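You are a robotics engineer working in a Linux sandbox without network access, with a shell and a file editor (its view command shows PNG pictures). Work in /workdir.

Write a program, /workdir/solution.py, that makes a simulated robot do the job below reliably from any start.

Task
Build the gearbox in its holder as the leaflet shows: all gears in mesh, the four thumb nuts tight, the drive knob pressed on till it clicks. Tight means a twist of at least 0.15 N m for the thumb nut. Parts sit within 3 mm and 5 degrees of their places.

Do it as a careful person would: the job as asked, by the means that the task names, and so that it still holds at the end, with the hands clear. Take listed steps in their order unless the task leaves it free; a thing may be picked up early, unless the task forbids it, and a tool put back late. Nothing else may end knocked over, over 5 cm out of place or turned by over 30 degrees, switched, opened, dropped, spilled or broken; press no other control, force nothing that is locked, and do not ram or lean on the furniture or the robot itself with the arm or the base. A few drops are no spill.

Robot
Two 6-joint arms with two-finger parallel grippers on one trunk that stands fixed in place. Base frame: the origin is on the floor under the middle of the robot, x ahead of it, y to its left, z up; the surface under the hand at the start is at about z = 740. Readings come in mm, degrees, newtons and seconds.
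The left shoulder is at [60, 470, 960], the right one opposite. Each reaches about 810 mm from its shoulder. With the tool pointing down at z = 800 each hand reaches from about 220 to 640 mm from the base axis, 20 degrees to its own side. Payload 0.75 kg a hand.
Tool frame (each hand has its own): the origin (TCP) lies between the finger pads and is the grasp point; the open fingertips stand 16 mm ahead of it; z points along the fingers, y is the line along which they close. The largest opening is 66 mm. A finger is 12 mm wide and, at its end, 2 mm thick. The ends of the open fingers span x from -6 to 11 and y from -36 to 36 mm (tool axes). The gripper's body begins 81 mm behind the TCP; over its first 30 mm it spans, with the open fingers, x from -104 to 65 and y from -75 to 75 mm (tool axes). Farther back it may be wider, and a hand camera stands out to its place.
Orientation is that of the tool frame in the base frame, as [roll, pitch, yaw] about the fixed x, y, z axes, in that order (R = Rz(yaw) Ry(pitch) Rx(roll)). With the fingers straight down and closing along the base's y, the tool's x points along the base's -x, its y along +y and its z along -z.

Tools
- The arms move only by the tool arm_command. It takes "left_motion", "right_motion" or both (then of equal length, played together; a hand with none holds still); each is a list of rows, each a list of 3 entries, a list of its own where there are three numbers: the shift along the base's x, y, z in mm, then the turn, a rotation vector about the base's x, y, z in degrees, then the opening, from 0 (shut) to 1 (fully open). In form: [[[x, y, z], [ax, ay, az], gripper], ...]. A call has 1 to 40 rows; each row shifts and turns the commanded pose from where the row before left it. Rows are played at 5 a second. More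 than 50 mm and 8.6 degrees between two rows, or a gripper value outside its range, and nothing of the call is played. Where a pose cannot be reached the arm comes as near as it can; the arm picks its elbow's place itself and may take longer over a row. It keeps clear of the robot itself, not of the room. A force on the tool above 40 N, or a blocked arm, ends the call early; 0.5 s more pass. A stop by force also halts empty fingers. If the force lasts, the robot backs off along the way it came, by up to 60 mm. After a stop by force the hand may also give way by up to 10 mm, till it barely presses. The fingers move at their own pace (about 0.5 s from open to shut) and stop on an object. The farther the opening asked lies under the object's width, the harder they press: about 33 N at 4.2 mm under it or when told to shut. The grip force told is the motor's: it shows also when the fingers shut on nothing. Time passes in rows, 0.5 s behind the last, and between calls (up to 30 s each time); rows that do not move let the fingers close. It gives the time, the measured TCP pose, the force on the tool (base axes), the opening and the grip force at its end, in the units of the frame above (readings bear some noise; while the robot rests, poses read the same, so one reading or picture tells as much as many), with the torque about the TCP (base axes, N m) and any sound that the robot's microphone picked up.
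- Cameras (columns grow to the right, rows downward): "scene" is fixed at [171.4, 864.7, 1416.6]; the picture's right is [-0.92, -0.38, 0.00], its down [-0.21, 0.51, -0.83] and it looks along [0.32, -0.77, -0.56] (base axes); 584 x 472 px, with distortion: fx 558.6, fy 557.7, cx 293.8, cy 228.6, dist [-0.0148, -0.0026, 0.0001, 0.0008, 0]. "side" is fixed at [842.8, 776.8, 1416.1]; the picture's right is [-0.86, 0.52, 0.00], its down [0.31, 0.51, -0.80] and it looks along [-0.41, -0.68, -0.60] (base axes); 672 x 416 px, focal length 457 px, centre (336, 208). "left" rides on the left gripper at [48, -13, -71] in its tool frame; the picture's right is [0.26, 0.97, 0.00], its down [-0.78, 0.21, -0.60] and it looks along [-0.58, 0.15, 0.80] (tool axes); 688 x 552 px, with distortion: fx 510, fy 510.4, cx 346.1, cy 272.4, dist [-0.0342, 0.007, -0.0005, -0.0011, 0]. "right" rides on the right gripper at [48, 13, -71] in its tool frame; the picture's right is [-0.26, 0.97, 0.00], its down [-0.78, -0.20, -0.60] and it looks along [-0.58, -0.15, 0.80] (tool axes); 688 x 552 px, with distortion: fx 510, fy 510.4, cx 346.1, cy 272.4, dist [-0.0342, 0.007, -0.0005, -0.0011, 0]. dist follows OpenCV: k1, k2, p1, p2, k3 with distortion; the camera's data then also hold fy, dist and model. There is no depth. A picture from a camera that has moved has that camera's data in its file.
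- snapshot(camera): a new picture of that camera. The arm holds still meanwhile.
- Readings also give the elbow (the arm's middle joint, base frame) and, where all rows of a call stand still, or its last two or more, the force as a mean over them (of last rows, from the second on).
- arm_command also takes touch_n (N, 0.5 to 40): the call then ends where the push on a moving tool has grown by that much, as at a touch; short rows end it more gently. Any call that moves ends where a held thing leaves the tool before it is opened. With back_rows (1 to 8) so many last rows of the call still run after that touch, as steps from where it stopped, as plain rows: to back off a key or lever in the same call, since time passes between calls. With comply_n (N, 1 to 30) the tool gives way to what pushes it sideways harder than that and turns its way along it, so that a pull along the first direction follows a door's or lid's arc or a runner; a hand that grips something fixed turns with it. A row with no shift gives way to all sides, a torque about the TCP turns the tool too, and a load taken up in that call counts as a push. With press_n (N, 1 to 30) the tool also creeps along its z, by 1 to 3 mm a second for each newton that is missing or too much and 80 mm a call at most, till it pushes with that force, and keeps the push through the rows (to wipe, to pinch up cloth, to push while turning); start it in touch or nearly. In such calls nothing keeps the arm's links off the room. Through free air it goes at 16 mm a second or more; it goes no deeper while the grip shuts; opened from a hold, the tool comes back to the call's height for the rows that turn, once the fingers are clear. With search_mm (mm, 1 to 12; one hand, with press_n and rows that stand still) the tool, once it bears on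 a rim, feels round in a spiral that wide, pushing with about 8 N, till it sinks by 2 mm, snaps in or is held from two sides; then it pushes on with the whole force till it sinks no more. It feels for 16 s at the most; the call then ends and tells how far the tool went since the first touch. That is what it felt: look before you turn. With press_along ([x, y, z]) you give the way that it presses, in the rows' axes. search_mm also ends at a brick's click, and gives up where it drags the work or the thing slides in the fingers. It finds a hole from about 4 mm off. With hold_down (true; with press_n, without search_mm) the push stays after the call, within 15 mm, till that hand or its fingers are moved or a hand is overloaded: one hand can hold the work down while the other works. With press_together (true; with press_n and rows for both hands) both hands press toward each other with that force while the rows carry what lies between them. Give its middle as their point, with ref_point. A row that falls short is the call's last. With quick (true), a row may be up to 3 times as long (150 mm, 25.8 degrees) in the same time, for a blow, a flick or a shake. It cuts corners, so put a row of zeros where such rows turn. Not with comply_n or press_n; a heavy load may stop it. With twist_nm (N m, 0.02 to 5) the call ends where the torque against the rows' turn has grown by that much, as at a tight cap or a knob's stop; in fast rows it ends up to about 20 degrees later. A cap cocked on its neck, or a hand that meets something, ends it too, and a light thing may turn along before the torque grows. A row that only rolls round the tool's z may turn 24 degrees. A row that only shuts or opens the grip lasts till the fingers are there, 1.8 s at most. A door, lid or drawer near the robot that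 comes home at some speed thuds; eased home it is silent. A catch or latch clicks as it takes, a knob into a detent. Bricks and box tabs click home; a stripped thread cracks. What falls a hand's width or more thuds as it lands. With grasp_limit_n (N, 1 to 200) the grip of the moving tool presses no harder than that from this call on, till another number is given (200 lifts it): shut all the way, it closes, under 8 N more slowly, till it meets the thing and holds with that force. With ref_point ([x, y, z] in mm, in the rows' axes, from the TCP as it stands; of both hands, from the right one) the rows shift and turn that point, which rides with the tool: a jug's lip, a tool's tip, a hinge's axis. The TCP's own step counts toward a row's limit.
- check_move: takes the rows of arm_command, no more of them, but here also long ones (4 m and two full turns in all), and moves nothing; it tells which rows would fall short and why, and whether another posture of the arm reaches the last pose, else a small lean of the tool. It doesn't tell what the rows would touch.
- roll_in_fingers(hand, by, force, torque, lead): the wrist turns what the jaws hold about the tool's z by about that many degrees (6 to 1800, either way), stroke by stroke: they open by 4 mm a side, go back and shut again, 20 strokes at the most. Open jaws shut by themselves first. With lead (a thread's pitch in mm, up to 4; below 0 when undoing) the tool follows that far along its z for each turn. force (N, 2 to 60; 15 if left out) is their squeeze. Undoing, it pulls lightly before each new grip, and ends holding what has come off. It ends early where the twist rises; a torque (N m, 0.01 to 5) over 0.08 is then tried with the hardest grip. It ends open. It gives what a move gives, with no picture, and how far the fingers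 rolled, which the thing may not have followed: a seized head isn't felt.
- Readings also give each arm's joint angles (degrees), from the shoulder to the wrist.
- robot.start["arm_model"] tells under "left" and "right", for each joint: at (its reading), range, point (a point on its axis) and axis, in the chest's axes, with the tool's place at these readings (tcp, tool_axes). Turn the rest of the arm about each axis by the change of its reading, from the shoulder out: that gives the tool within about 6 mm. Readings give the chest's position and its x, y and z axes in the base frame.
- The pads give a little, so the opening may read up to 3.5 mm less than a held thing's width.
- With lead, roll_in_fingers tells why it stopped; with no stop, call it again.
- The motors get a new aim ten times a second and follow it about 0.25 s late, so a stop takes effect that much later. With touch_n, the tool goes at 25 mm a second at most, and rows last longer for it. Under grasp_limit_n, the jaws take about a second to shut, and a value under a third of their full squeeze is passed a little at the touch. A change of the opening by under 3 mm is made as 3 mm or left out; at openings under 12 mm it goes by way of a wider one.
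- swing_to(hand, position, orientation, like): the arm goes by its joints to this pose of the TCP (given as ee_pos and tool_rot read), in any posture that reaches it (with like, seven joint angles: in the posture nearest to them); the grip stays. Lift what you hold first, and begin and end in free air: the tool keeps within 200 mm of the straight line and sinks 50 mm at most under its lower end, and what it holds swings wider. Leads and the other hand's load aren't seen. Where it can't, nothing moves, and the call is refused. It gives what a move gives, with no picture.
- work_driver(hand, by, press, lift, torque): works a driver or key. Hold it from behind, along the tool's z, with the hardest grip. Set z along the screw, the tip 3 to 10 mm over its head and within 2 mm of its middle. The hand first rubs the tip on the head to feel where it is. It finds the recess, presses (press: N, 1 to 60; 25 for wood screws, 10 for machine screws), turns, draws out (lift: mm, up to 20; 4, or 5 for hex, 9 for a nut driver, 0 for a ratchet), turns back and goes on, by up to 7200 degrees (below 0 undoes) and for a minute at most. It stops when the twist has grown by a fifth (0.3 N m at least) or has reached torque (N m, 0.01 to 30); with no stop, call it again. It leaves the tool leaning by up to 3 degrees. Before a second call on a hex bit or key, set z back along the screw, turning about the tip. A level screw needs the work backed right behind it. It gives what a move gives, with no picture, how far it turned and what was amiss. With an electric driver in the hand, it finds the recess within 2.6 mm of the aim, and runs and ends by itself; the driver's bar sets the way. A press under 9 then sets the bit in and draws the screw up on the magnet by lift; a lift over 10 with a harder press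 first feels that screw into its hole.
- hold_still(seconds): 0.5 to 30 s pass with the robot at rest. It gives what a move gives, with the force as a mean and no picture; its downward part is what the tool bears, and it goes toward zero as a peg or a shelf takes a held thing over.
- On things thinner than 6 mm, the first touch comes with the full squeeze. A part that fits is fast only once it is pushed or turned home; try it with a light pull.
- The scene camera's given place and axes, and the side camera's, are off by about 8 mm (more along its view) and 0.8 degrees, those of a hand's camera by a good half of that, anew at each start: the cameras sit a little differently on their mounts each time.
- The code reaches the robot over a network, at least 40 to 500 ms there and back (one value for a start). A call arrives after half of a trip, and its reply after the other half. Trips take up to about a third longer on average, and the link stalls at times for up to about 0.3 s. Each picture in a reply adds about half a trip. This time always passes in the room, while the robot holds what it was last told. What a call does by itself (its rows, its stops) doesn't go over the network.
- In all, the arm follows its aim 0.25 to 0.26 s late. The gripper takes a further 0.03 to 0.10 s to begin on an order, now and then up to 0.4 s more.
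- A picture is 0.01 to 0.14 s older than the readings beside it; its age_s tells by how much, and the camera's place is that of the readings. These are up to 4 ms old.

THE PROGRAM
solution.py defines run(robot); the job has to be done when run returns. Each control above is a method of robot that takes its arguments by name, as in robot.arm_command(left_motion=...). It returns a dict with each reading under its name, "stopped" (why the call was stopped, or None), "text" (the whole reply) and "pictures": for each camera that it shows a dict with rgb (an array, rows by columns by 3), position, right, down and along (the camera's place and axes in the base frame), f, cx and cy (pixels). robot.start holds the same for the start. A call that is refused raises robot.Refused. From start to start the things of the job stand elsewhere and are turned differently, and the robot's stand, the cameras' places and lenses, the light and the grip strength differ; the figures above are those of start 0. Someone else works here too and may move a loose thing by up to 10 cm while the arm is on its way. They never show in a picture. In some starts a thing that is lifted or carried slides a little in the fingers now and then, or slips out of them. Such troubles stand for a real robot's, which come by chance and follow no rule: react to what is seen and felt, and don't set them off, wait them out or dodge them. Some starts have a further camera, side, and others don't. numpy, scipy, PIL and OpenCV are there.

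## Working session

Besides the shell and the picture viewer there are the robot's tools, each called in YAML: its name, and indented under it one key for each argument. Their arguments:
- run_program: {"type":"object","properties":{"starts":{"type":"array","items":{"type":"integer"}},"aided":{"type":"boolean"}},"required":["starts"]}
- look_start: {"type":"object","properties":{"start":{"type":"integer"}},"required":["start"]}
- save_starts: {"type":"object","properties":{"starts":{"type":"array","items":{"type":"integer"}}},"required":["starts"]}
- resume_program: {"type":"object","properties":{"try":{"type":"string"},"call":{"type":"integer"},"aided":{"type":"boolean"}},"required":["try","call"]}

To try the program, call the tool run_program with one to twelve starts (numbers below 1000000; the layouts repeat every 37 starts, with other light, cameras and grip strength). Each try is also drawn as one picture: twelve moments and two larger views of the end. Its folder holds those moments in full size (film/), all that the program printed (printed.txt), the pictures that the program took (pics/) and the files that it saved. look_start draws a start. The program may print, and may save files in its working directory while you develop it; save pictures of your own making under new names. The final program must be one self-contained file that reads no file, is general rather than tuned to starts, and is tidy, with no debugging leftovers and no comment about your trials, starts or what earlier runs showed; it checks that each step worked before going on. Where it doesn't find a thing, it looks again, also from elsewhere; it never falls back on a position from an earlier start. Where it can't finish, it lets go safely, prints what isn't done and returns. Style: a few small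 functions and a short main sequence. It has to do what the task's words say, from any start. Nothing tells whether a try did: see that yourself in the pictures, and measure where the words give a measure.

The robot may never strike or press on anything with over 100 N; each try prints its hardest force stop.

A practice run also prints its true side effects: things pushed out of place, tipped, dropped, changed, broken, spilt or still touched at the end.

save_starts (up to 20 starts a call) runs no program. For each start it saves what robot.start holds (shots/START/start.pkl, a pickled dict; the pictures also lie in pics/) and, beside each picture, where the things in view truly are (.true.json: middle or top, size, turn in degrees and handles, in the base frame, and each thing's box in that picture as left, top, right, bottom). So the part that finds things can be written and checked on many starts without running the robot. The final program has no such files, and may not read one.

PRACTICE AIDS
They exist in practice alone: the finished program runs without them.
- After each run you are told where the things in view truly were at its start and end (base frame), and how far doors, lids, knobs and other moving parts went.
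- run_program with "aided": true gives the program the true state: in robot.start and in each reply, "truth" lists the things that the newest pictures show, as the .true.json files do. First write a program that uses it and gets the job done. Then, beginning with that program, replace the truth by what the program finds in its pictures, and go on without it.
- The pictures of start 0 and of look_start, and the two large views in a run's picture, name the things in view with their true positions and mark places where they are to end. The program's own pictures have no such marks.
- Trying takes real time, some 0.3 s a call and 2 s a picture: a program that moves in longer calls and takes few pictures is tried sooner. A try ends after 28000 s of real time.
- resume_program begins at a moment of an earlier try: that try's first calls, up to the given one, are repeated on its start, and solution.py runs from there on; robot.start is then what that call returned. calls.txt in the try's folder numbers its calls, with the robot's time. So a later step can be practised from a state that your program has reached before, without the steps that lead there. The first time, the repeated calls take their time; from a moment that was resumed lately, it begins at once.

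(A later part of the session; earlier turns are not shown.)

```bash
cd /workdir/dev; ls -la; wc -l vis.py arm.py parts.py cell.py plan.py job.py last.py devlog.py; cat build.sh; nproc
```

```text
total 118948
drwxr-xr-x  4 agent agent     4096 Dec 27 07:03 .
drwxr-xr-x 10 agent agent     4096 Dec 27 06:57 ..
-rw-r--r--  1 agent agent    16314 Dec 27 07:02 arm.py
-rw-r--r--  1 agent agent   158522 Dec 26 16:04 base.pkl
-rwxr-xr-x  1 agent agent      228 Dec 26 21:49 build.sh
-rw-r--r--  1 agent agent     1769 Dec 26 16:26 c1.py
-rw-r--r--  1 agent agent    20027 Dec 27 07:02 cell.py
-rw-r--r--  1 agent agent     1512 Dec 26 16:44 col.py
-rw-r--r--  1 agent agent     3978 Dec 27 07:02 devlog.py
-rw-r--r--  1 agent agent     8662 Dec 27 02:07 e1.py
-rw-r--r--  1 agent agent     7744 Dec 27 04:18 e2.py
-rw-r--r--  1 agent agent     7057 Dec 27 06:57 e30.py
-rw-r--r--  1 agent agent    14327 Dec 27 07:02 e31.py
-rw-r--r--  1 agent agent      115 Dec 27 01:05 ed.py
-rw-r--r--  1 agent agent     1419 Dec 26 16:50 exp10.py
-rw-r--r--  1 agent agent     2010 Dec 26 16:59 exp11.py
-rw-r--r--  1 agent agent     1592 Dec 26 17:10 exp12.py
-rw-r--r--  1 agent agent      358 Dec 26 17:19 exp13.py
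-rw-r--r--  1 agent agent      114 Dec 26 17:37 exp14.py
-rw-r--r--  1 agent agent     4001 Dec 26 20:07 exp15.py
-rw-r--r--  1 agent agent     3482 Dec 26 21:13 exp16.py
-rw-r--r--  1 agent agent      788 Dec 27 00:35 exp17.py
-rw-r--r--  1 agent agent     3035 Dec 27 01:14 exp18.py
-rw-r--r--  1 agent agent     1954 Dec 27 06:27 exp19.py
-rw-r--r--  1 agent agent     1642 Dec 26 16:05 exp4.py
-rw-r--r--  1 agent agent      944 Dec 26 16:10 exp5.py
-rw-r--r--  1 agent agent     1533 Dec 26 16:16 exp6.py
-rw-r--r--  1 agent agent     1223 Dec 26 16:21 exp7.py
-rw-r--r--  1 agent agent     1400 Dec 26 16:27 exp8.py
-rw-r--r--  1 agent agent     1124 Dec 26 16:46 exp9.py
-rw-r--r--  1 agent agent      637 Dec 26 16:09 f1.py
-rw-r--r--  1 agent agent      616 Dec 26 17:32 f10.py
-rw-r--r--  1 agent agent      974 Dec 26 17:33 f11.py
-rw-r--r--  1 agent agent      482 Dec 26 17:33 f12.py
-rw-r--r--  1 agent agent     1104 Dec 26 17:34 f13.py
-rw-r--r--  1 agent agent      477 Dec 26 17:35 f14.py
-rw-r--r--  1 agent agent      258 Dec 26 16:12 f2.py
-rw-r--r--  1 agent agent      383 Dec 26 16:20 f3.py
-rw-r--r--  1 agent agent      497 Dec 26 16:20 f4.py
-rw-r--r--  1 agent agent      417 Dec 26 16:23 f5.py
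-rw-r--r--  1 agent agent      301 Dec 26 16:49 f6.py
-rw-r--r--  1 agent agent      458 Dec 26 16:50 f7.py
-rw-r--r--  1 agent agent      683 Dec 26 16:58 f8.py
-rw-r--r--  1 agent agent      767 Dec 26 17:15 f9.py
-rw-r--r--  1 agent agent     1504 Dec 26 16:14 fg.py
-rw-r--r--  1 agent agent     1930 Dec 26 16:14 fg2.py
-rw-r--r--  1 agent agent  3058941 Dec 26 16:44 fit_bal.pkl
-rw-r--r--  1 agent agent  9394428 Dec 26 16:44 fit_gea.pkl
-rw-r--r--  1 agent agent 20820926 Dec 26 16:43 fit_mid.pkl
-rw-r--r--  1 agent agent 19907110 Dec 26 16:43 fit_out.pkl
-rw-r--r--  1 agent agent  4702811 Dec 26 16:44 fit_pla.pkl
-rw-r--r--  1 agent agent 54040873 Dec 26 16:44 fit_rin.pkl
-rw-r--r--  1 agent agent  4889574 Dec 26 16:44 fit_sun.pkl
-rw-r--r--  1 agent agent  3420799 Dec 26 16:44 fit_thu.pkl
-rw-r--r--  1 agent agent     1205 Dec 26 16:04 g1.py
-rw-r--r--  1 agent agent     1014 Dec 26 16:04 g2.py
-rw-r--r--  1 agent agent     1184 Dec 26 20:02 h1.py
-rw-r--r--  1 agent agent     2276 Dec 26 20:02 h2.py
-rw-r--r--  1 agent agent      649 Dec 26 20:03 h3.py
-rw-r--r--  1 agent agent     1475 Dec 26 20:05 h4.py
-rw-r--r--  1 agent agent     1038 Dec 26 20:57 h5.py
-rw-r--r--  1 agent agent      977 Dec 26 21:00 h6.py
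-rw-r--r--  1 agent agent      945 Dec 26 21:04 h7.py
-rw-r--r--  1 agent agent     6116 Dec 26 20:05 holders.pkl
-rw-r--r--  1 agent agent      398 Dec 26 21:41 i1.py
-rw-r--r--  1 agent agent     1082 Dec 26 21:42 i2.py
-rw-r--r--  1 agent agent     1377 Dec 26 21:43 i3.py
-rw-r--r--  1 agent agent      519 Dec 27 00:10 j1.py
-rw-r--r--  1 agent agent      963 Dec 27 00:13 j2.py
-rw-r--r--  1 agent agent     2389 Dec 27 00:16 j3.py
-rw-r--r--  1 agent agent     1337 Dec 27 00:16 j4.py
-rw-r--r--  1 agent agent      533 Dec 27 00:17 j5.py
-rw-r--r--  1 agent agent   542175 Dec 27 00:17 j6.pkl
-rw-r--r--  1 agent agent     1246 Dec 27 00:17 j6.py
-rw-r--r--  1 agent agent      799 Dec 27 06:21 j7.py
-rw-r--r--  1 agent agent    18319 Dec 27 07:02 job.py
-rw-r--r--  1 agent agent      274 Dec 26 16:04 k1.py
-rw-r--r--  1 agent agent     1662 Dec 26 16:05 k2.py
-rw-r--r--  1 agent agent    50889 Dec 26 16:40 k3.pkl
-rw-r--r--  1 agent agent      883 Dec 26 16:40 k3.py
-rw-r--r--  1 agent agent     1813 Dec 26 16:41 k4.py
-rw-r--r--  1 agent agent     1020 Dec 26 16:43 k5.pkl
-rw-r--r--  1 agent agent     1493 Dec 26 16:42 k5.py
-rw-r--r--  1 agent agent      966 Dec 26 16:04 kin.py
-rw-r--r--  1 agent agent    10200 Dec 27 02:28 last.py
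-rw-r--r--  1 agent agent   102342 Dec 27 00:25 layouts.pkl
-rw-r--r--  1 agent agent     4415 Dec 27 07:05 log.txt
-rw-r--r--  1 agent agent     4740 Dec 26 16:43 m1.py
-rw-r--r--  1 agent agent     1182 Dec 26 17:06 m2.py
-rw-r--r--  1 agent agent     2592 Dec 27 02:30 mock.py
-rw-r--r--  1 agent agent     2849 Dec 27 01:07 o1.txt
-rw-r--r--  1 agent agent     2631 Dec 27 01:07 o2.txt
drwxr-xr-x  2 agent agent     4096 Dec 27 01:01 old1
drwxr-xr-x  2 agent agent     4096 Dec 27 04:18 old2
-rw-r--r--  1 agent agent      970 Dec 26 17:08 p1.py
-rw-r--r--  1 agent agent      556 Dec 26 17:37 p2.py
-rw-r--r--  1 agent agent    10254 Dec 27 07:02 parts.py
-rw-r--r--  1 agent agent     7794 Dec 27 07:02 plan.py
-rw-r--r--  1 agent agent      662 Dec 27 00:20 q1.py
-rw-r--r--  1 agent agent      391 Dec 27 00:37 q10.py
-rw-r--r--  1 agent agent      204 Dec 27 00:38 q11.pkl
-rw-r--r--  1 agent agent     1924 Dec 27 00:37 q11.py
-rw-r--r--  1 agent agent     1395 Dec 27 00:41 q12.py
-rw-r--r--  1 agent agent     1897 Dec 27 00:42 q13.py
-rw-r--r--  1 agent agent     1820 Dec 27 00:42 q14.py
-rw-r--r--  1 agent agent      480 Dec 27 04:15 q15.py
-rw-r--r--  1 agent agent      291 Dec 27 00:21 q2.py
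-rw-r--r--  1 agent agent      810 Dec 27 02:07 q3.py
-rw-r--r--  1 agent agent      770 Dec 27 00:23 q4.py
-rw-r--r--  1 agent agent      968 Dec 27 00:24 q5.py
-rw-r--r--  1 agent agent      377 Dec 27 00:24 q6.py
-rw-r--r--  1 agent agent      397 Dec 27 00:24 q7.py
-rw-r--r--  1 agent agent     2190 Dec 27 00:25 q8.py
-rw-r--r--  1 agent agent      364 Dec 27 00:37 q9.py
-rw-r--r--  1 agent agent     1320 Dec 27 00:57 r1.py
-rw-r--r--  1 agent agent     1726 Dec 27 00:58 r2.py
-rw-r--r--  1 agent agent     1376 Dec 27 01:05 r3.py
-rw-r--r--  1 agent agent      339 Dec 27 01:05 r4.py
-rw-r--r--  1 agent agent     1243 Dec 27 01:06 r5.py
-rw-r--r--  1 agent agent     1219 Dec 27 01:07 r6.py
-rw-r--r--  1 agent agent      699 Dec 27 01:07 r7.py
-rw-r--r--  1 agent agent     1134 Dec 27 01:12 s0.txt
-rw-r--r--  1 agent agent      730 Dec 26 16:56 s1.py
-rw-r--r--  1 agent agent     1290 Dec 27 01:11 s1.txt
-rw-r--r--  1 agent agent     3449 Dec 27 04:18 sim.py
-rwxr-xr-x  1 agent agent      156 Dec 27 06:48 sunlog.sh
-rw-r--r--  1 agent agent      485 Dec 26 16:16 t1.py
-rw-r--r--  1 agent agent      499 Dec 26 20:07 t2.py
-rw-r--r--  1 agent agent      948 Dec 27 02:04 t3.py
-rw-r--r--  1 agent agent      491 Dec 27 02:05 t4.py
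-rw-r--r--  1 agent agent      528 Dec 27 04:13 t5.py
-rw-r--r--  1 agent agent     1512 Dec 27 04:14 t6.py
-rw-r--r--  1 agent agent      881 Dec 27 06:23 t7.py
-rw-r--r--  1 agent agent     2203 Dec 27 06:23 t8.py
-rw-r--r--  1 agent agent     5451 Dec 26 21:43 tools.py
-rw-r--r--  1 agent agent      299 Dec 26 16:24 v1.py
-rw-r--r--  1 agent agent      106 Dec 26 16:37 v2.py
-rw-r--r--  1 agent agent      399 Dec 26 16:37 v3.py
-rw-r--r--  1 agent agent      383 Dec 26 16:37 v4.py
-rw-r--r--  1 agent agent      642 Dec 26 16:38 v5.py
-rw-r--r--  1 agent agent      181 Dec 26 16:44 v6.py
-rw-r--r--  1 agent agent      401 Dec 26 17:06 v7.py
-rw-r--r--  1 agent agent      549 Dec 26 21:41 v8.py
-rw-r--r--  1 agent agent    12383 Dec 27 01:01 vis.py
-rw-r--r--  1 agent agent      546 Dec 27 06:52 w1.py
-rw-r--r--  1 agent agent      730 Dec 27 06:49 w2.py
-rw-r--r--  1 agent agent     1801 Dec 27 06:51 w3.py
-rw-r--r--  1 agent agent     1028 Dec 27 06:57 w4.py
-rw-r--r--  1 agent agent     1151 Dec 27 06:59 w5.py
-rw-r--r--  1 agent agent     1510 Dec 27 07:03 w6.py
  271 vis.py
  310 arm.py
  265 parts.py
  357 cell.py
  139 plan.py
  379 job.py
  240 last.py
   66 devlog.py
 2027 total
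#!/bin/bash
cd /workdir/dev; cat vis.py arm.py parts.py cell.py plan.py job.py last.py devlog.py "$@" | grep -v -E '^from (vis|arm|parts|cell|job|plan|tools|devlog) import' > ../solution.py; python3 -m py_compile ../solution.py
2
```

```bash
cd /workdir/dev; cat vis.py arm.py
```

```text
from contextlib import suppress
from itertools import product

import cv2
import numpy as np
from scipy.spatial import ConvexHull
from scipy.spatial.transform import Rotation


def frame(pos=(0, 0, 0), rot=None):
    T = np.eye(4)
    T[:3, 3] = pos
    if rot is not None:
        T[:3, :3] = rot
    return T


def turn(x=0.0, y=0.0, z=0.0):
    return frame(rot=Rotation.from_rotvec([x, y, z], degrees=True).as_matrix())


def shift(x=0.0, y=0.0, z=0.0):
    return frame((x, y, z))


def inv(T):
    return frame(-T[:3, :3].T @ T[:3, 3], T[:3, :3].T)


def apply(T, P):
    return np.asarray(P, float) @ T[:3, :3].T + T[:3, 3]


def twist(T):
    return np.r_[T[:3, 3], Rotation.from_matrix(T[:3, :3]).as_rotvec(degrees=True)]


def untwist(v):
    return shift(*v[:3]) @ turn(*v[3:])


def yaw_of(T):
    return np.degrees(np.arctan2(T[1, 0] - T[0, 1], T[0, 0] + T[1, 1]))


def tilt_of(T):
    return np.degrees(np.arccos(np.clip(T[2, 2], -1, 1)))


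def upright(T):
    return shift(*T[:3, 3]) @ turn(z=yaw_of(T))


def wrap(angle, period=360):
    return (angle + period / 2) % period - period / 2


class Shape:
    """Edges that a part shows, and the solids that hide what lies behind it."""

    def __init__(self):
        self.points, self.tangents = np.zeros((0, 3)), np.zeros((0, 3))
        self.walls, self.tubes, self.hulls = np.zeros((0, 4)), [], []

    def edge(self, P, T):
        self.points, self.tangents = np.r_[self.points, P], np.r_[self.tangents, T]

    def circle(self, r, z, x=0.0, y=0.0, n=40):
        a = np.arange(n) * 2 * np.pi / n
        self.edge(np.c_[x + r * np.cos(a), y + r * np.sin(a), np.full(n, z)], np.c_[-np.sin(a), np.cos(a), 0 * a])

    def line(self, p, q, n):
        p, q = np.array(p, float), np.array(q, float)
        self.edge(p + np.outer((np.arange(n) + 0.5) / n, q - p), np.tile((q - p) / np.linalg.norm(q - p), (n, 1)))

    def wall(self, r, z0, z1, x=0.0, y=0.0, n=6):
        z = z0 + (np.arange(n) + 0.5) / n * (z1 - z0)
        self.walls = np.r_[self.walls, np.c_[np.full(n, x), np.full(n, y), z, np.full(n, r)]]

    def tube(self, r, z0, z1, x=0.0, y=0.0, bore=0.0):
        self.tubes.append((x, y, r, bore, z0, z1))

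    def drum(self, r, z0, z1, x=0.0, y=0.0, bore=0.0, n=32):
        self.circle(r, z1, x, y, n)
        self.circle(r, z0, x, y, n)
        self.wall(r, z0, z1, x, y, n // 6)
        self.tube(r, z0, z1, x, y, bore)
        if bore:
            self.circle(bore, z1, x, y, n * 2 // 3)

    def pin(self, z0, z1, x=0.0, y=0.0):
        """A steel pin with a chamfered top."""
        self.drum(3.9, z0, z1 - 1.4, x, y, n=12)
        self.wall(3.9, z0, z1 - 1.4, x, y, 8)
        self.circle(2.65, z1, x, y, 12)
        self.tube(2.65, z1 - 1.6, z1, x, y)

    def gear(self, height):
        """Twelve teeth with pointed ends, one of them along x."""
        self.tube(9.5, 0, height)
        lo, hi = 1.4, height - 1.4
        for k in range(12):
            T = turn(z=30 * k)
            self.hull(apply(T, [(r, s * w, z) for r, w in ((9, 1.6), (11.8, 1.6), (13.6, 0.55)) for s in (-1, 1) for z in (lo, hi)]))
            for s in (-1, 1):
                self.line(*apply(T, [(13.6, 0.55 * s, lo), (13.6, 0.55 * s, hi)]), 3)
                self.line(*apply(T, [(10, 0.95 * s, height), (12, 0.95 * s, height)]), 2)
                for z in (lo, hi):
                    self.line(*apply(T, [(11.8, 1.6 * s, z), (13.6, 0.55 * s, z)]), 1)
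                    self.line(*apply(T, [(10, 1.6 * s, z), (11.8, 1.6 * s, z)]), 1)

    def hull(self, corners):
        self.hulls.append(np.unique(ConvexHull(corners).equations.round(6), axis=0))

    def box(self, hx, hy, z0, z1, x=0.0, y=0.0):
        self.hull([(x + i * hx, y + j * hy, z) for i in (-1, 1) for j in (-1, 1) for z in (z0, z1)])

    def add(self, other, z):
        """Take in another shape of round parts, raised by z."""
        self.edge(other.points + (0, 0, z), other.tangents)
        self.walls = np.r_[self.walls, other.walls + (0, 0, z, 0)]
        self.tubes += [(*tube[:4], tube[4] + z, tube[5] + z) for tube in other.tubes]

    def samples(self, eye):
        """Points and tangents of the edges, with the outlines of round walls, that the eye does not see end on."""
        d = eye[:2] - self.walls[:, :2]
        a, b = np.arctan2(d[:, 1], d[:, 0]), np.arccos(np.minimum(self.walls[:, 3] / np.hypot(*d.T), 1))
        sides = [self.walls[:, :3] + self.walls[:, 3:] * np.c_[np.cos(c), np.sin(c), 0 * c] for c in (a + b, a - b)]
        P, tangent = np.vstack([self.points] + sides), np.r_[self.tangents, np.tile([0, 0, 1.0], (2 * len(d), 1))]
        across = np.abs(((P - eye) * tangent).sum(1)) < 0.98 * np.linalg.norm(P - eye, axis=1)
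        return P[across], tangent[across]

    def hides(self, P, eye):
        """Which points lie behind this shape's solids; all in the shape's own frame."""
        D = eye - P
        span = np.linalg.norm(D, axis=1)
        D = D / span[:, None] + 1e-9
        hidden = np.zeros(len(P), bool)
        for x, y, r, bore, z0, z1 in self.tubes:
            t = (np.array([[z0 + 0.05], [z1 - 0.05]]) - P[:, 2]) / D[:, 2]
            lo, hi = np.maximum(t.min(0), 0), np.minimum(t.max(0), span)
            a, off = (D[:, :2] ** 2).sum(1), P[:, :2] - (x, y)
            mid = -(off * D[:, :2]).sum(1) / a
            miss = (off ** 2).sum(1) - mid ** 2 * a
            inside = []
            for radius in (r - 0.05, bore + 0.05):
                half = np.sqrt(np.maximum(radius ** 2 - miss, 0) / a)
                inside.append(np.maximum(np.minimum(hi, mid + half) - np.maximum(lo, mid - half), 0))
            hidden |= inside[0] - inside[1] > 0.2
        for planes in self.hulls:
            rate, gap = D @ planes[:, :3].T, P @ planes[:, :3].T + planes[:, 3] + 0.05
            t = -gap / rate
            lo = np.maximum(np.where(rate < 0, t, -1e9).max(1), 0)
            hidden |= np.minimum(np.where(rate > 0, t, 1e9).min(1), span) - lo > 0.2
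        return hidden


class Picture:
    """One camera picture; poses handed to it are in the camera's frame."""

    def __init__(self, data):
        self.rgb = np.ascontiguousarray(data['rgb'])
        self.focal = np.array([data['f'], data.get('fy', data['f'])])
        self.centre = np.array([data['cx'], data['cy']])
        self.dist = np.array(data.get('dist', np.zeros(5)), float)
        self.size = np.array(self.rgb.shape[1::-1])
        self.smooth = cv2.GaussianBlur(self.rgb.astype(np.float32), (0, 0), 0.7)
        self._slopes = None

    def project(self, P):
        x, y = (P[:, :2] / np.maximum(P[:, 2:], 1.0)).T
        k1, k2, p1, p2, _ = self.dist
        r2 = np.minimum(x * x + y * y, 2.0)
        k = 1 + k1 * r2 + k2 * r2 * r2
        return self.centre + self.focal * np.c_[x * k + 2 * p1 * x * y + p2 * (r2 + 2 * x * x),
                                                y * k + 2 * p2 * x * y + p1 * (r2 + 2 * y * y)]

    def rays(self, uv):
        K = np.array([[self.focal[0], 0, self.centre[0]], [0, self.focal[1], self.centre[1]], [0, 0, 1]])
        flat = cv2.undistortPoints(np.array(uv, float).reshape(-1, 1, 2), K, self.dist).reshape(-1, 2)
        return np.c_[flat, np.ones(len(flat))]

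    def colours(self, uv):
        uv = uv.astype(np.float32)
        flat = uv.reshape(len(uv), -1, 2)
        out = cv2.remap(self.smooth, flat[..., 0], flat[..., 1], cv2.INTER_LINEAR, borderMode=cv2.BORDER_REPLICATE)
        return out.reshape(uv.shape[:-1] + (3,))

    def outline(self, shape, T, others=()):
        """Index, point, pixel and picture normal of each edge sample that is in plain view."""
        eye = inv(T)[:3, 3]
        P, tangent = shape.samples(eye)
        C = apply(T, P)
        uv = self.project(C)
        along = self.project(apply(T, P + 0.1 * tangent)) - uv
        length = np.linalg.norm(along, axis=1)
        seen = (C[:, 2] > 20) & (uv > 4).all(1) & (uv < self.size - 5).all(1)
        seen[seen] = ~shape.hides(P[seen], eye)
        for other, U in others:
            seen[seen] = ~other.hides(apply(inv(U), C[seen]), inv(U)[:3, 3])
        return np.flatnonzero(seen), P[seen], uv[seen], along[seen, ::-1] * (1, -1) / length[seen, None]

    def find_edges(self, uv, normal, reach):
        """Offset along each normal to the likeliest colour step, and that step's strength."""
        s = np.arange(-np.ceil(reach) - 1, np.ceil(reach) + 1.1, 0.5)
        line = uv[:, None] + s[:, None] * normal[:, None]
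        side = normal[:, None, ::-1] * (1, -1)
        profile = sum(self.colours(line + k * side) for k in (-1.2, 0, 1.2)) / 3
        step = np.linalg.norm(profile[:, 2:] - profile[:, :-2], axis=2)
        light = np.sqrt(profile[:, 2:-2].mean(2) + 25) / 10
        peak = (step[:, 1:-1] >= step[:, 2:]) & (step[:, 1:-1] > step[:, :-2])
        merit = peak * np.sqrt(step[:, 1:-1] / light) * np.exp(-0.5 * (s[2:-2] / (0.7 * reach)) ** 2)
        best, rows = merit.argmax(1), np.arange(len(uv))
        a, b, c = (step[rows, best + k] for k in range(3))
        offset = s[best + 2] + 0.25 * (a - c) / np.minimum(a - 2 * b + c, -1e-6)
        found = merit[rows, best] > 0
        return offset * found, b * found / light[rows, best]

    def slopes(self):
        """Half-size maps of how strongly the colour changes in each of eight directions."""
        if self._slopes is None:
            small = np.sqrt(cv2.pyrDown(self.smooth) + 10)
            gx, gy = (cv2.Sobel(small, cv2.CV_32F, *d, scale=0.125) for d in ((1, 0), (0, 1)))
            maps = [np.linalg.norm(gx * np.cos(a) + gy * np.sin(a), axis=2) for a in np.arange(8) * np.pi / 8]
            sharp = [np.minimum(np.maximum(maps[i] - maps[(i + 4) % 8], 0), 0.7) for i in range(8)]
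            self._slopes = [cv2.GaussianBlur(cv2.dilate(m, np.ones((3, 3))), (0, 0), 1.0).astype(np.float32) for m in sharp]
        return self._slopes

    def search(self, shape, guesses, reach, others=()):
        """The guesses, each swung about the camera to where its outline matches best; best first."""
        k = int(reach // 2) + 1
        maps = [np.pad(m, k) for m in self.slopes()]
        found = []
        for T in guesses:
            _, P, uv, normal = self.outline(shape, T, others)
            if len(uv) < 12:
                continue
            pick = slice(None, None, 1 + len(uv) // 250)
            bins = np.round(np.arctan2(normal[pick, 1], normal[pick, 0]) * 8 / np.pi).astype(int) % 8
            score = sum(maps[b][v:v + 2 * k + 1, u:u + 2 * k + 1] for b, (u, v) in zip(bins, (uv[pick] / 2).round().astype(int)))
            move = 2.0 * (np.array(np.unravel_index(score.argmax(), score.shape))[::-1] - k)
            a, b = (r / np.linalg.norm(r) for r in self.rays([uv.mean(0), uv.mean(0) + move]))
            found.append((score.max() / len(bins), turn(*np.degrees(np.cross(a, b))) @ T))
        return sorted(found, key=lambda f: -f[0])

    def fit(self, shape, T, spread, others=(), reaches=(6, 4, 3, 2, 2), prior=None, about=np.eye(4)):
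        """Pose whose edges lie on the picture's, held near the prior by spread (mm, degrees) in a frame on the shape.

        Also gives the share of the visible edge that was matched, and the pose's information matrix."""
        prior = T if prior is None else prior
        hold = np.array([twist(inv(about) @ untwist(e) @ about) for e in 0.01 * np.eye(6)]) * 100 / spread
        hold = hold @ hold.T
        share, info = 0.0, hold
        for reach in reaches:
            _, P, uv, normal = self.outline(shape, T, others)
            if len(P) < 12:
                return T, 0.0, hold
            offset, strength = self.find_edges(uv, normal, reach)
            goal = uv + offset[:, None] * normal
            trust = np.clip((strength - 1.5) / 5, 0, 1)
            for _ in range(3):
                C = apply(T, P)
                miss = ((goal - self.project(C)) * normal).sum(1)
                g = normal * self.focal / C[:, 2:]
                g = np.c_[g, -(g * C[:, :2]).sum(1) / C[:, 2]] @ T[:3, :3]
                J = np.c_[g, np.radians(np.cross(P, g))]
                w = trust / (1 + (miss / (0.2 * reach + 0.1)) ** 2)
                info = J.T @ (J * w[:, None]) + hold
                T = T @ untwist(np.linalg.solve(info, J.T @ (w * miss) + hold @ twist(inv(T) @ prior)))
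            share = float(np.mean((np.abs(miss) < 1.0) & (strength > 2.5)))
        return T, share, info
from vis import *

JOINT_AXES = (2, 1, 1, 0, 1, 0)
JOINT_LIMITS = np.array([[-170, -100, 5, -100, 9, -165], [170, 69.2, 172, 100, 120, 165]])
MASSES = ((1, (12, 0, 205), 0.79), (2, (105, 0, 0), 0.32), (3, (51, 0, 0), 0.41), (4, (47, 0, 0), 0.12), (5, (0, 0, 0), 0.7))
# Degrees by which each joint's aim has to lead it: always, per N m of load, in moving, and per N m in moving.
LEADS = np.array([[0, 0, 0.17, 0], [0, -0.19, 0.5, 0.085], [0, -0.13, 0.22, 0.055],
                  [0, -0.8, 0.1, 0.2], [0, -0.75, 0.1, 0.2], [0, 0, 0.14, 0]])
LEAD_SPREAD = np.array([[0.03, 0, 0.06, 0], [0.15, 0.03, 0.15, 0.025], [0.1, 0.03, 0.1, 0.02],
                        [0.05, 0.4, 0.05, 0.1], [0.05, 0.25, 0.05, 0.1], [0.03, 0, 0.05, 0]])
LEAST_STEP = np.array([0.05, 0.1, 0.15, 0.2, 0.12, 0.2])
BREAKAWAY = np.array([0.25, 0.3, 0.5, 0.7, 0.7, 0.7])
RELUCTANCE = np.array([0.02, 0.02, 3, 0.1, 0.05, 0.002])


class Setback(Exception):
    """Something went amiss that another try may mend."""


def links(q):
    """Frames of the six joints and of the tool, from the shoulder."""
    frames, T = [], np.eye(4)
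    for axis, angle, (x, z) in zip(JOINT_AXES, np.radians(q - (0, 0, 90, 0, 0, 0)),
                                   ((0, 0), (0, 0), (59.55, 300), (200, 0), (100, 0), (105, 0))):
        step, i, j = shift(x, 0, z), (axis + 1) % 3, (axis + 2) % 3
        step[i, i] = step[j, j] = np.cos(angle)
        step[j, i], step[i, j] = np.sin(angle), -np.sin(angle)
        T = T @ step
        frames.append(T)
    return frames + [T @ np.array([[0, 0, 1, 95.0], [0, 1, 0, 0], [-1, 0, 0, 0], [0, 0, 0, 1]])]


def jacobian(q, point=(0, 0, 0)):
    """Shift (mm) of a point of the tool and its turn (degrees), in base axes, for each degree of each joint."""
    frames = links(q)
    axes = np.array([T[:3, a] for T, a in zip(frames, JOINT_AXES)])
    arms = apply(frames[-1], point) - [T[:3, 3] for T in frames[:6]]
    return np.c_[np.radians(np.cross(axes, arms)), axes].T


def gravity(q):
    """Torque (N m) that the arm's weight puts on each joint."""
    frames = links(q)
    pulls = [(k, apply(frames[k], centre), 9.81e-3 * mass) for k, centre, mass in MASSES]
    return np.array([sum(weight * ((p[0] - T[0, 3]) * T[1, axis] - (p[1] - T[1, 3]) * T[0, axis]) for k, p, weight in pulls if k >= j)
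                     for j, (T, axis) in enumerate(zip(frames, JOINT_AXES))])


def solve_joints(T):
    """Joint angles for a tool pose given from the shoulder, and how far the wrist is stretched (mm)."""
    wrist = T[:3, 3] - 200 * T[:3, 2]
    upper, far = np.hypot(59.55, 300), np.linalg.norm(wrist)
    at_shoulder = np.arccos(np.clip((upper ** 2 + far ** 2 - 300 ** 2) / (2 * upper * far), -1, 1))
    at_elbow = np.arccos(np.clip((far ** 2 - upper ** 2 - 300 ** 2) / (2 * upper * 300), -1, 1))
    kink = np.arctan2(59.55, 300)
    waist, shoulder = np.arctan2(wrist[1], wrist[0]), np.arccos(wrist[2] / far) - at_shoulder - kink
    c, s = np.cos(waist), np.sin(waist)
    cp, sp = np.sin(shoulder + at_elbow + kink), -np.cos(shoulder + at_elbow + kink)
    R = np.array([[c * cp, s * cp, -sp], [-s, c, 0], [c * sp, s * sp, cp]]) @ T[:3, :3]
    return np.degrees([waist, shoulder, at_elbow + kink, np.arctan2(R[1, 2], -R[2, 2]),
                       np.arccos(np.clip(R[0, 2], -1, 1)), np.arctan2(R[0, 1], -R[0, 0])]), far


def gap(A, B):
    """Shift and turn, in base axes, that take pose A to pose B."""
    return np.r_[B[:3, 3] - A[:3, 3], twist(frame(rot=B[:3, :3] @ A[:3, :3].T))[3:]]


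def nudge(J, miss):
    """Steps of the shoulder, and of as few other joints as will do, that take up a miss."""
    ways = []
    for used in product((0, 1), (1,), *4 * [(0, 1)]):
        A = J * used
        step = np.linalg.solve(A.T @ A + 0.01 * np.eye(6), A.T @ miss)
        if np.delete(np.abs(step) >= LEAST_STEP * used, 1).all():
            ways.append((np.sum((miss - A @ step) ** 2) + 0.5 * np.sum((A * LEAST_STEP) ** 2) + 0.01 * step @ step, step))
    return min(ways, key=lambda way: way[0])[1]


def leaning(heading, lean):
    """Tool orientation with the fingers down, tipped by lean toward the heading; they close level."""
    return turn(z=heading) @ turn(y=180 - lean)


def heading_of(T):
    return yaw_of(T @ turn(y=-180))


def told_pose(position, orientation):
    return frame(position, Rotation.from_euler('xyz', orientation, degrees=True).as_matrix())


def camera_pose(data):
    U, _, V = np.linalg.svd(np.array([data['right'], data['down'], data['along']]).T)
    return frame(data['position'], U @ V)


class Arm:
    """One arm. Poses are true ones: the arm's build errors, its sag and its friction are made up for here."""

    def __init__(self, robot, name):
        self.robot, self.name = robot, name
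        start = robot.start
        self.shoulder = np.add(start['chest position'], start['arm_model'][name]['point'][1])
        self.side = 1 if name == 'left' else -1
        self.signs = np.array([-self.side, 1, 1, -self.side, 1, -self.side])
        self.given_mount = untwist(np.array([48.1, -12.8, -70.8, -31.14, -23.97, 72.44]) if name == 'left' else
                                   np.array([48.1, 12.8, -70.8, -25.67, -33.36, 100.79]))
        self.leads, self.doubts = LEADS.copy(), np.array([np.diag(spread ** 2) for spread in LEAD_SPREAD])
        self.set_errors(np.zeros(17))
        self.opening, self.anchored, self.heard = 66.0, False, []
        self.read(start)
        self.command = self.motor_pose(self.at_ease())

    def set_errors(self, errors):
        """Errors of the six joint zeros, of the camera's mount (six) and of the arm's foot (five)."""
        self.errors, self.zeros = errors, errors[:6]
        self.mount = self.given_mount @ untwist(errors[6:12])
        self.foot = shift(*self.shoulder) @ untwist(np.r_[errors[12:], 0])

    def motor_pose(self, q):
        return shift(*self.shoulder) @ links(q)[-1]

    def pose_at(self, q):
        return self.foot @ links(q + self.zeros)[-1]

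    @property
    def pose(self):
        return self.pose_at(self.q)

    def joints_for(self, T):
        return solve_joints(inv(self.foot) @ T)[0] - self.zeros

    def strain(self, T):
        """How hard this pose is on the arm: 0 well within its limits, endless beyond them."""
        q, far = solve_joints(inv(self.foot) @ T)
        q = q - self.zeros
        if far > 602 or (q < JOINT_LIMITS[0]).any() or (q > JOINT_LIMITS[1]).any():
            return np.inf
        return max(far - 570, 0) / 15 + max(far - 590, 0) / 2 + max(q[1] - 66, 0) + max(24 - q[4], 0) / 6

    def bearing(self, point):
        return np.degrees(np.arctan2(point[1] - self.shoulder[1], point[0] - self.shoulder[0]))

    def swing(self, T):
        """How far the tool's heading is turned from the way in which the arm points."""
        return wrap(heading_of(T) - self.bearing(T[:3, 3]))

    def match_joints(self, q, T, weight):
        """Joint angles near these that give the pose, which is the finer reading."""
        J, W = jacobian(q), np.square([1, 1, 1, weight, weight, weight])
        return q + np.linalg.solve(J.T @ (J * W[:, None]) + np.eye(6), J.T @ (W * gap(self.motor_pose(q), T)))

    def read(self, reply):
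        told = told_pose(reply[self.name + '_ee_pos'], reply[self.name + '_tool_rot'])
        self.angles = reply[self.name + '_joint angles']
        self.q = self.match_joints(np.array(self.angles)[[0, 1, 3, 4, 5, 6]] * self.signs, told, 1)
        self.width, self.push = reply[self.name + '_width'], reply[self.name + '_contact_force'][2]
        self.moment = np.array(reply[self.name + '_moment'])
        self.heard += [reply['heard']] if reply.get('heard') else []
        self.reply = reply

    def look(self):
        data = self.robot.snapshot(camera=self.name)['pictures'][self.name]
        told = frame(self.motor_pose(self.q)[:3, 3], (camera_pose(data) @ inv(self.given_mount))[:3, :3])
        self.q = self.match_joints(self.q, told, 10)
        return data

    def terms(self, q, way, push=0):
        load = gravity(q) + (push * np.degrees(jacobian(q)[2]) / 1000 if push else 0)
        return np.c_[np.ones(6), load, way, way * np.abs(load)]

    def aim_for(self, q, way, push=0):
        """Aims that bring the joints to q, each moving its way (0: at rest), while the tool bears down with push."""
        return q + (self.leads * self.terms(q, way, push)).sum(1)

    def at_ease(self):
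        return self.aim_for(self.q, np.zeros(6))

    def learn(self, way):
        """Take note of the leads at which the joints that went these ways have come to rest."""
        for j, x in enumerate(self.terms(self.q, way)):
            if way[j]:
                P = self.doubts[j] + np.diag((0.15 * LEAD_SPREAD[j]) ** 2)
                gain = P @ x / (x @ P @ x + 0.18 ** 2)
                self.leads[j] += gain * np.clip(self.aim[j] - self.q[j] - x @ self.leads[j], -0.6, 0.6)
                self.doubts[j] = P - np.outer(gain, x @ P)

    def anchor(self):
        """Swing to where the tool is anyway, so that rows start from a known command."""
        if not self.anchored:
            T = self.motor_pose(self.at_ease())
            position, orientation = T[:3, 3].round(1), Rotation.from_matrix(T[:3, :3]).as_euler('xyz', degrees=True).round(1)
            try:
                self.read(self.robot.swing_to(hand=self.name, position=position.tolist(), orientation=orientation.tolist(), like=self.angles))
                self.command, self.anchored = told_pose(position, orientation), not self.reply['stopped']
            except self.robot.Refused:
                pass

    def rows_to(self, T, longest):
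        """Rows that take the command to this pose; they are rounded as the robot rounds them."""
        step, rows = gap(self.command, T), []
        for left in range(int(max(np.linalg.norm(step[:3]) / 49, np.linalg.norm(step[3:]) / 8.5) / longest) + 1, 0, -1):
            step = gap(self.command, T) / left
            move, spin = step[:3].round(1), step[3:].round(2)
            self.command = frame(self.command[:3, 3] + move, (turn(*spin) @ self.command)[:3, :3])
            rows.append([move.tolist(), spin.tolist(), min(self.opening / 66, 1.0)])
        return rows

    def play(self, aims, opening=None, after=0, **options):
        """Send joint aims as rows of the arm's command; the opening changes after so many of them."""
        rows = []
        for k, aim in enumerate(aims):
            if opening is not None and k == after:
                self.opening = float(opening)
            rows += self.rows_to(self.motor_pose(aim), 3 if options.get('quick') else 1)
        self.aim = aims[-1]
        for k in range(0, len(rows), 40):
            self.read(self.robot.arm_command(**{self.name + '_motion': rows[k:k + 40]}, **options))
            if self.reply['stopped']:
                self.command, self.anchored = self.motor_pose(self.q), False
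                raise Setback(f'the {self.name} arm {self.reply["stopped"]}')

    def path(self, A, B, speed):
        """Poses from A to B, swinging about the shoulder, a row apart and easing in and out."""
        ends = []
        for T in (A, B):
            bearing = self.bearing(T[:3, 3])
            place = apply(turn(z=-bearing), T[:3, 3] - self.shoulder)
            ends.append(np.r_[bearing, place, self.swing(T), twist(turn(y=-180) @ turn(z=-heading_of(T)) @ T)[3:]])
        whole, step = gap(A, B), ends[1] - ends[0]
        n = int(max(np.linalg.norm(whole[:3]) / speed, np.linalg.norm(whole[3:]) / 6, abs(step[4]) / 7)) + 2
        t = np.arange(1, n + 1) / n
        return [shift(*self.shoulder) @ turn(z=v[0]) @ shift(*v[1:4]) @ leaning(v[4], 0) @ turn(*v[5:])
                for v in ends[0] + np.outer(t - 0.4 * np.sin(2 * np.pi * t) / (2 * np.pi), step)]

    def aims_along(self, poses, push=0):
        """Aims that lead through these poses, and how far each joint has then gone since it last turned round."""
        aims, last, run = [], self.q, np.zeros(6)
        for goal in map(self.joints_for, poses):
            run, last = np.where((goal - last) * run > 0, run, 0) + goal - last, goal
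            aims.append(self.aim_for(goal, np.sign(run) * (np.abs(run) > 0.08), push))
        return aims, run

    def move(self, *poses, speed=35, settle=True, **options):
        """Go through free air, by way of these poses."""
        self.anchor()
        aims, run = self.aims_along([U for A, B in zip((self.pose,) + poses, poses) for U in self.path(A, B, speed)])
        self.play(aims + settle * aims[-1:], **options)
        if settle:
            say('   move', self.aim - self.q - (self.leads * self.terms(self.q, np.sign(run))).sum(1), np.sign(run) * (np.abs(run) > 0.8), twist(inv(poses[-1]) @ self.pose)[:3], 'F %.1f' % self.push)  # dev
            self.learn(np.sign(run) * (np.abs(run) > 0.8))

    def grip(self, opening, **options):
        """Move the fingers alone, with the joints at ease."""
        self.play(2 * [self.at_ease()], opening, after=1, **options)

    def line_up(self, T, point, lever, within):
        """Nudge the joints till a swing of the shoulder alone would bring the tool's point down to its place at T.

        The lever (mm) is how far from that point a wrong yaw tells."""
        q, weights = self.joints_for(T), np.array([1, 1, 1, 0.6, 0.6, np.radians(lever)])
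        q[1] += 7 / jacobian(q, point)[2, 1]
        if apply(self.pose, point)[2] - apply(T, point)[2] > 11:
            self.move(self.pose_at(q), speed=5)
        for tries in range(8):
            J = jacobian(self.q + self.zeros, point)
            miss = np.r_[apply(T, point) - apply(self.pose, point), gap(self.pose, T)[3:]]
            left = miss - J[:, 1] * miss[2] / J[2, 1]
            amiss, askew = np.hypot(*left[:2]) + lever * abs(np.radians(left[5])), np.hypot(*left[3:5]) > 0.9 + 0.1 * tries
            say('   line', (turn(z=-self.q[0])[:3, :3] @ left[:3])[:2], left[3:], 'h %.1f' % -miss[2], 'F %.1f' % self.push)  # dev
            if amiss > 25:
                raise Setback(f'the {self.name} arm does not get there')
            step = nudge(J * weights[:, None], miss * weights)
            height = step[1] * -J[2, 1]
            step[1] = 0 if 3.5 < height < 12 else (7 - height) / J[2, 1]
            way = np.sign(step) * (np.abs(step) > LEAST_STEP)
            if amiss < within + 0.08 * tries and not askew or not way.any() or tries == 7:
                return
            aim, kick = self.aim_for(self.q + step * np.abs(way), way), way * np.maximum(BREAKAWAY - np.abs(step), 0)
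            self.play([aim + kick, aim - 0.4 * kick, aim - 0.4 * kick])

    def sink(self, depth, toward=None, push=0):
        """Lower the tool by its shoulder; the other joints rest, or go to the pose given. Gives whether it was free."""
        J = jacobian(self.q + self.zeros)
        step = np.zeros(6) if toward is None else self.joints_for(toward) - self.q
        step[1] += (-depth - J[2] @ step) / J[2, 1]
        way = np.sign(step) * (np.abs(step) > 1.7 * LEAST_STEP)
        way[1] = 1
        n = int(depth / 2.5) + 1
        aims = [self.aim_for(self.q + step * (k + 1) / n, way, push) for k in range(n)]
        self.play(aims + aims[-1:])
        if self.push < 4.5 and not push:
            self.learn(np.eye(6)[1])
        return self.push < 6

    def spiral(self, T, point, radius, rocking):
        """Bear down lightly while the tool's point goes twice round its place at T, rocking by so many degrees."""
        weights = np.array([1, 1, 1, 0.15, 0.15, 0.3])
        J = jacobian(self.q + self.zeros, point) * weights[:, None]
        steps = np.linalg.solve(J.T @ J + np.diag(RELUCTANCE), J.T) * weights
        creep = turn(z=self.q[0])[:2, 0]  # a tool that bears down creeps away from the shoulder
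        centre = np.r_[(apply(T, point) - apply(self.pose, point))[:2] - creep, -1, 0, 0, gap(self.pose, T)[5]]
        aims, last = [], self.q
        for k, r in enumerate([*np.linspace(radius - 0.8, radius, 16), 0]):
            q = self.q + steps @ (centre + (r * np.cos(k * np.pi / 4), r * np.sin(k * np.pi / 4), 0, 0, 0, rocking * np.sin(k * 1.18)))
            way, last = np.tanh((q - last) / 0.05), q
            way[1] = 1
            aims.append(self.aim_for(q, way, push=1.5))
        self.play(aims + aims[-1:])
```

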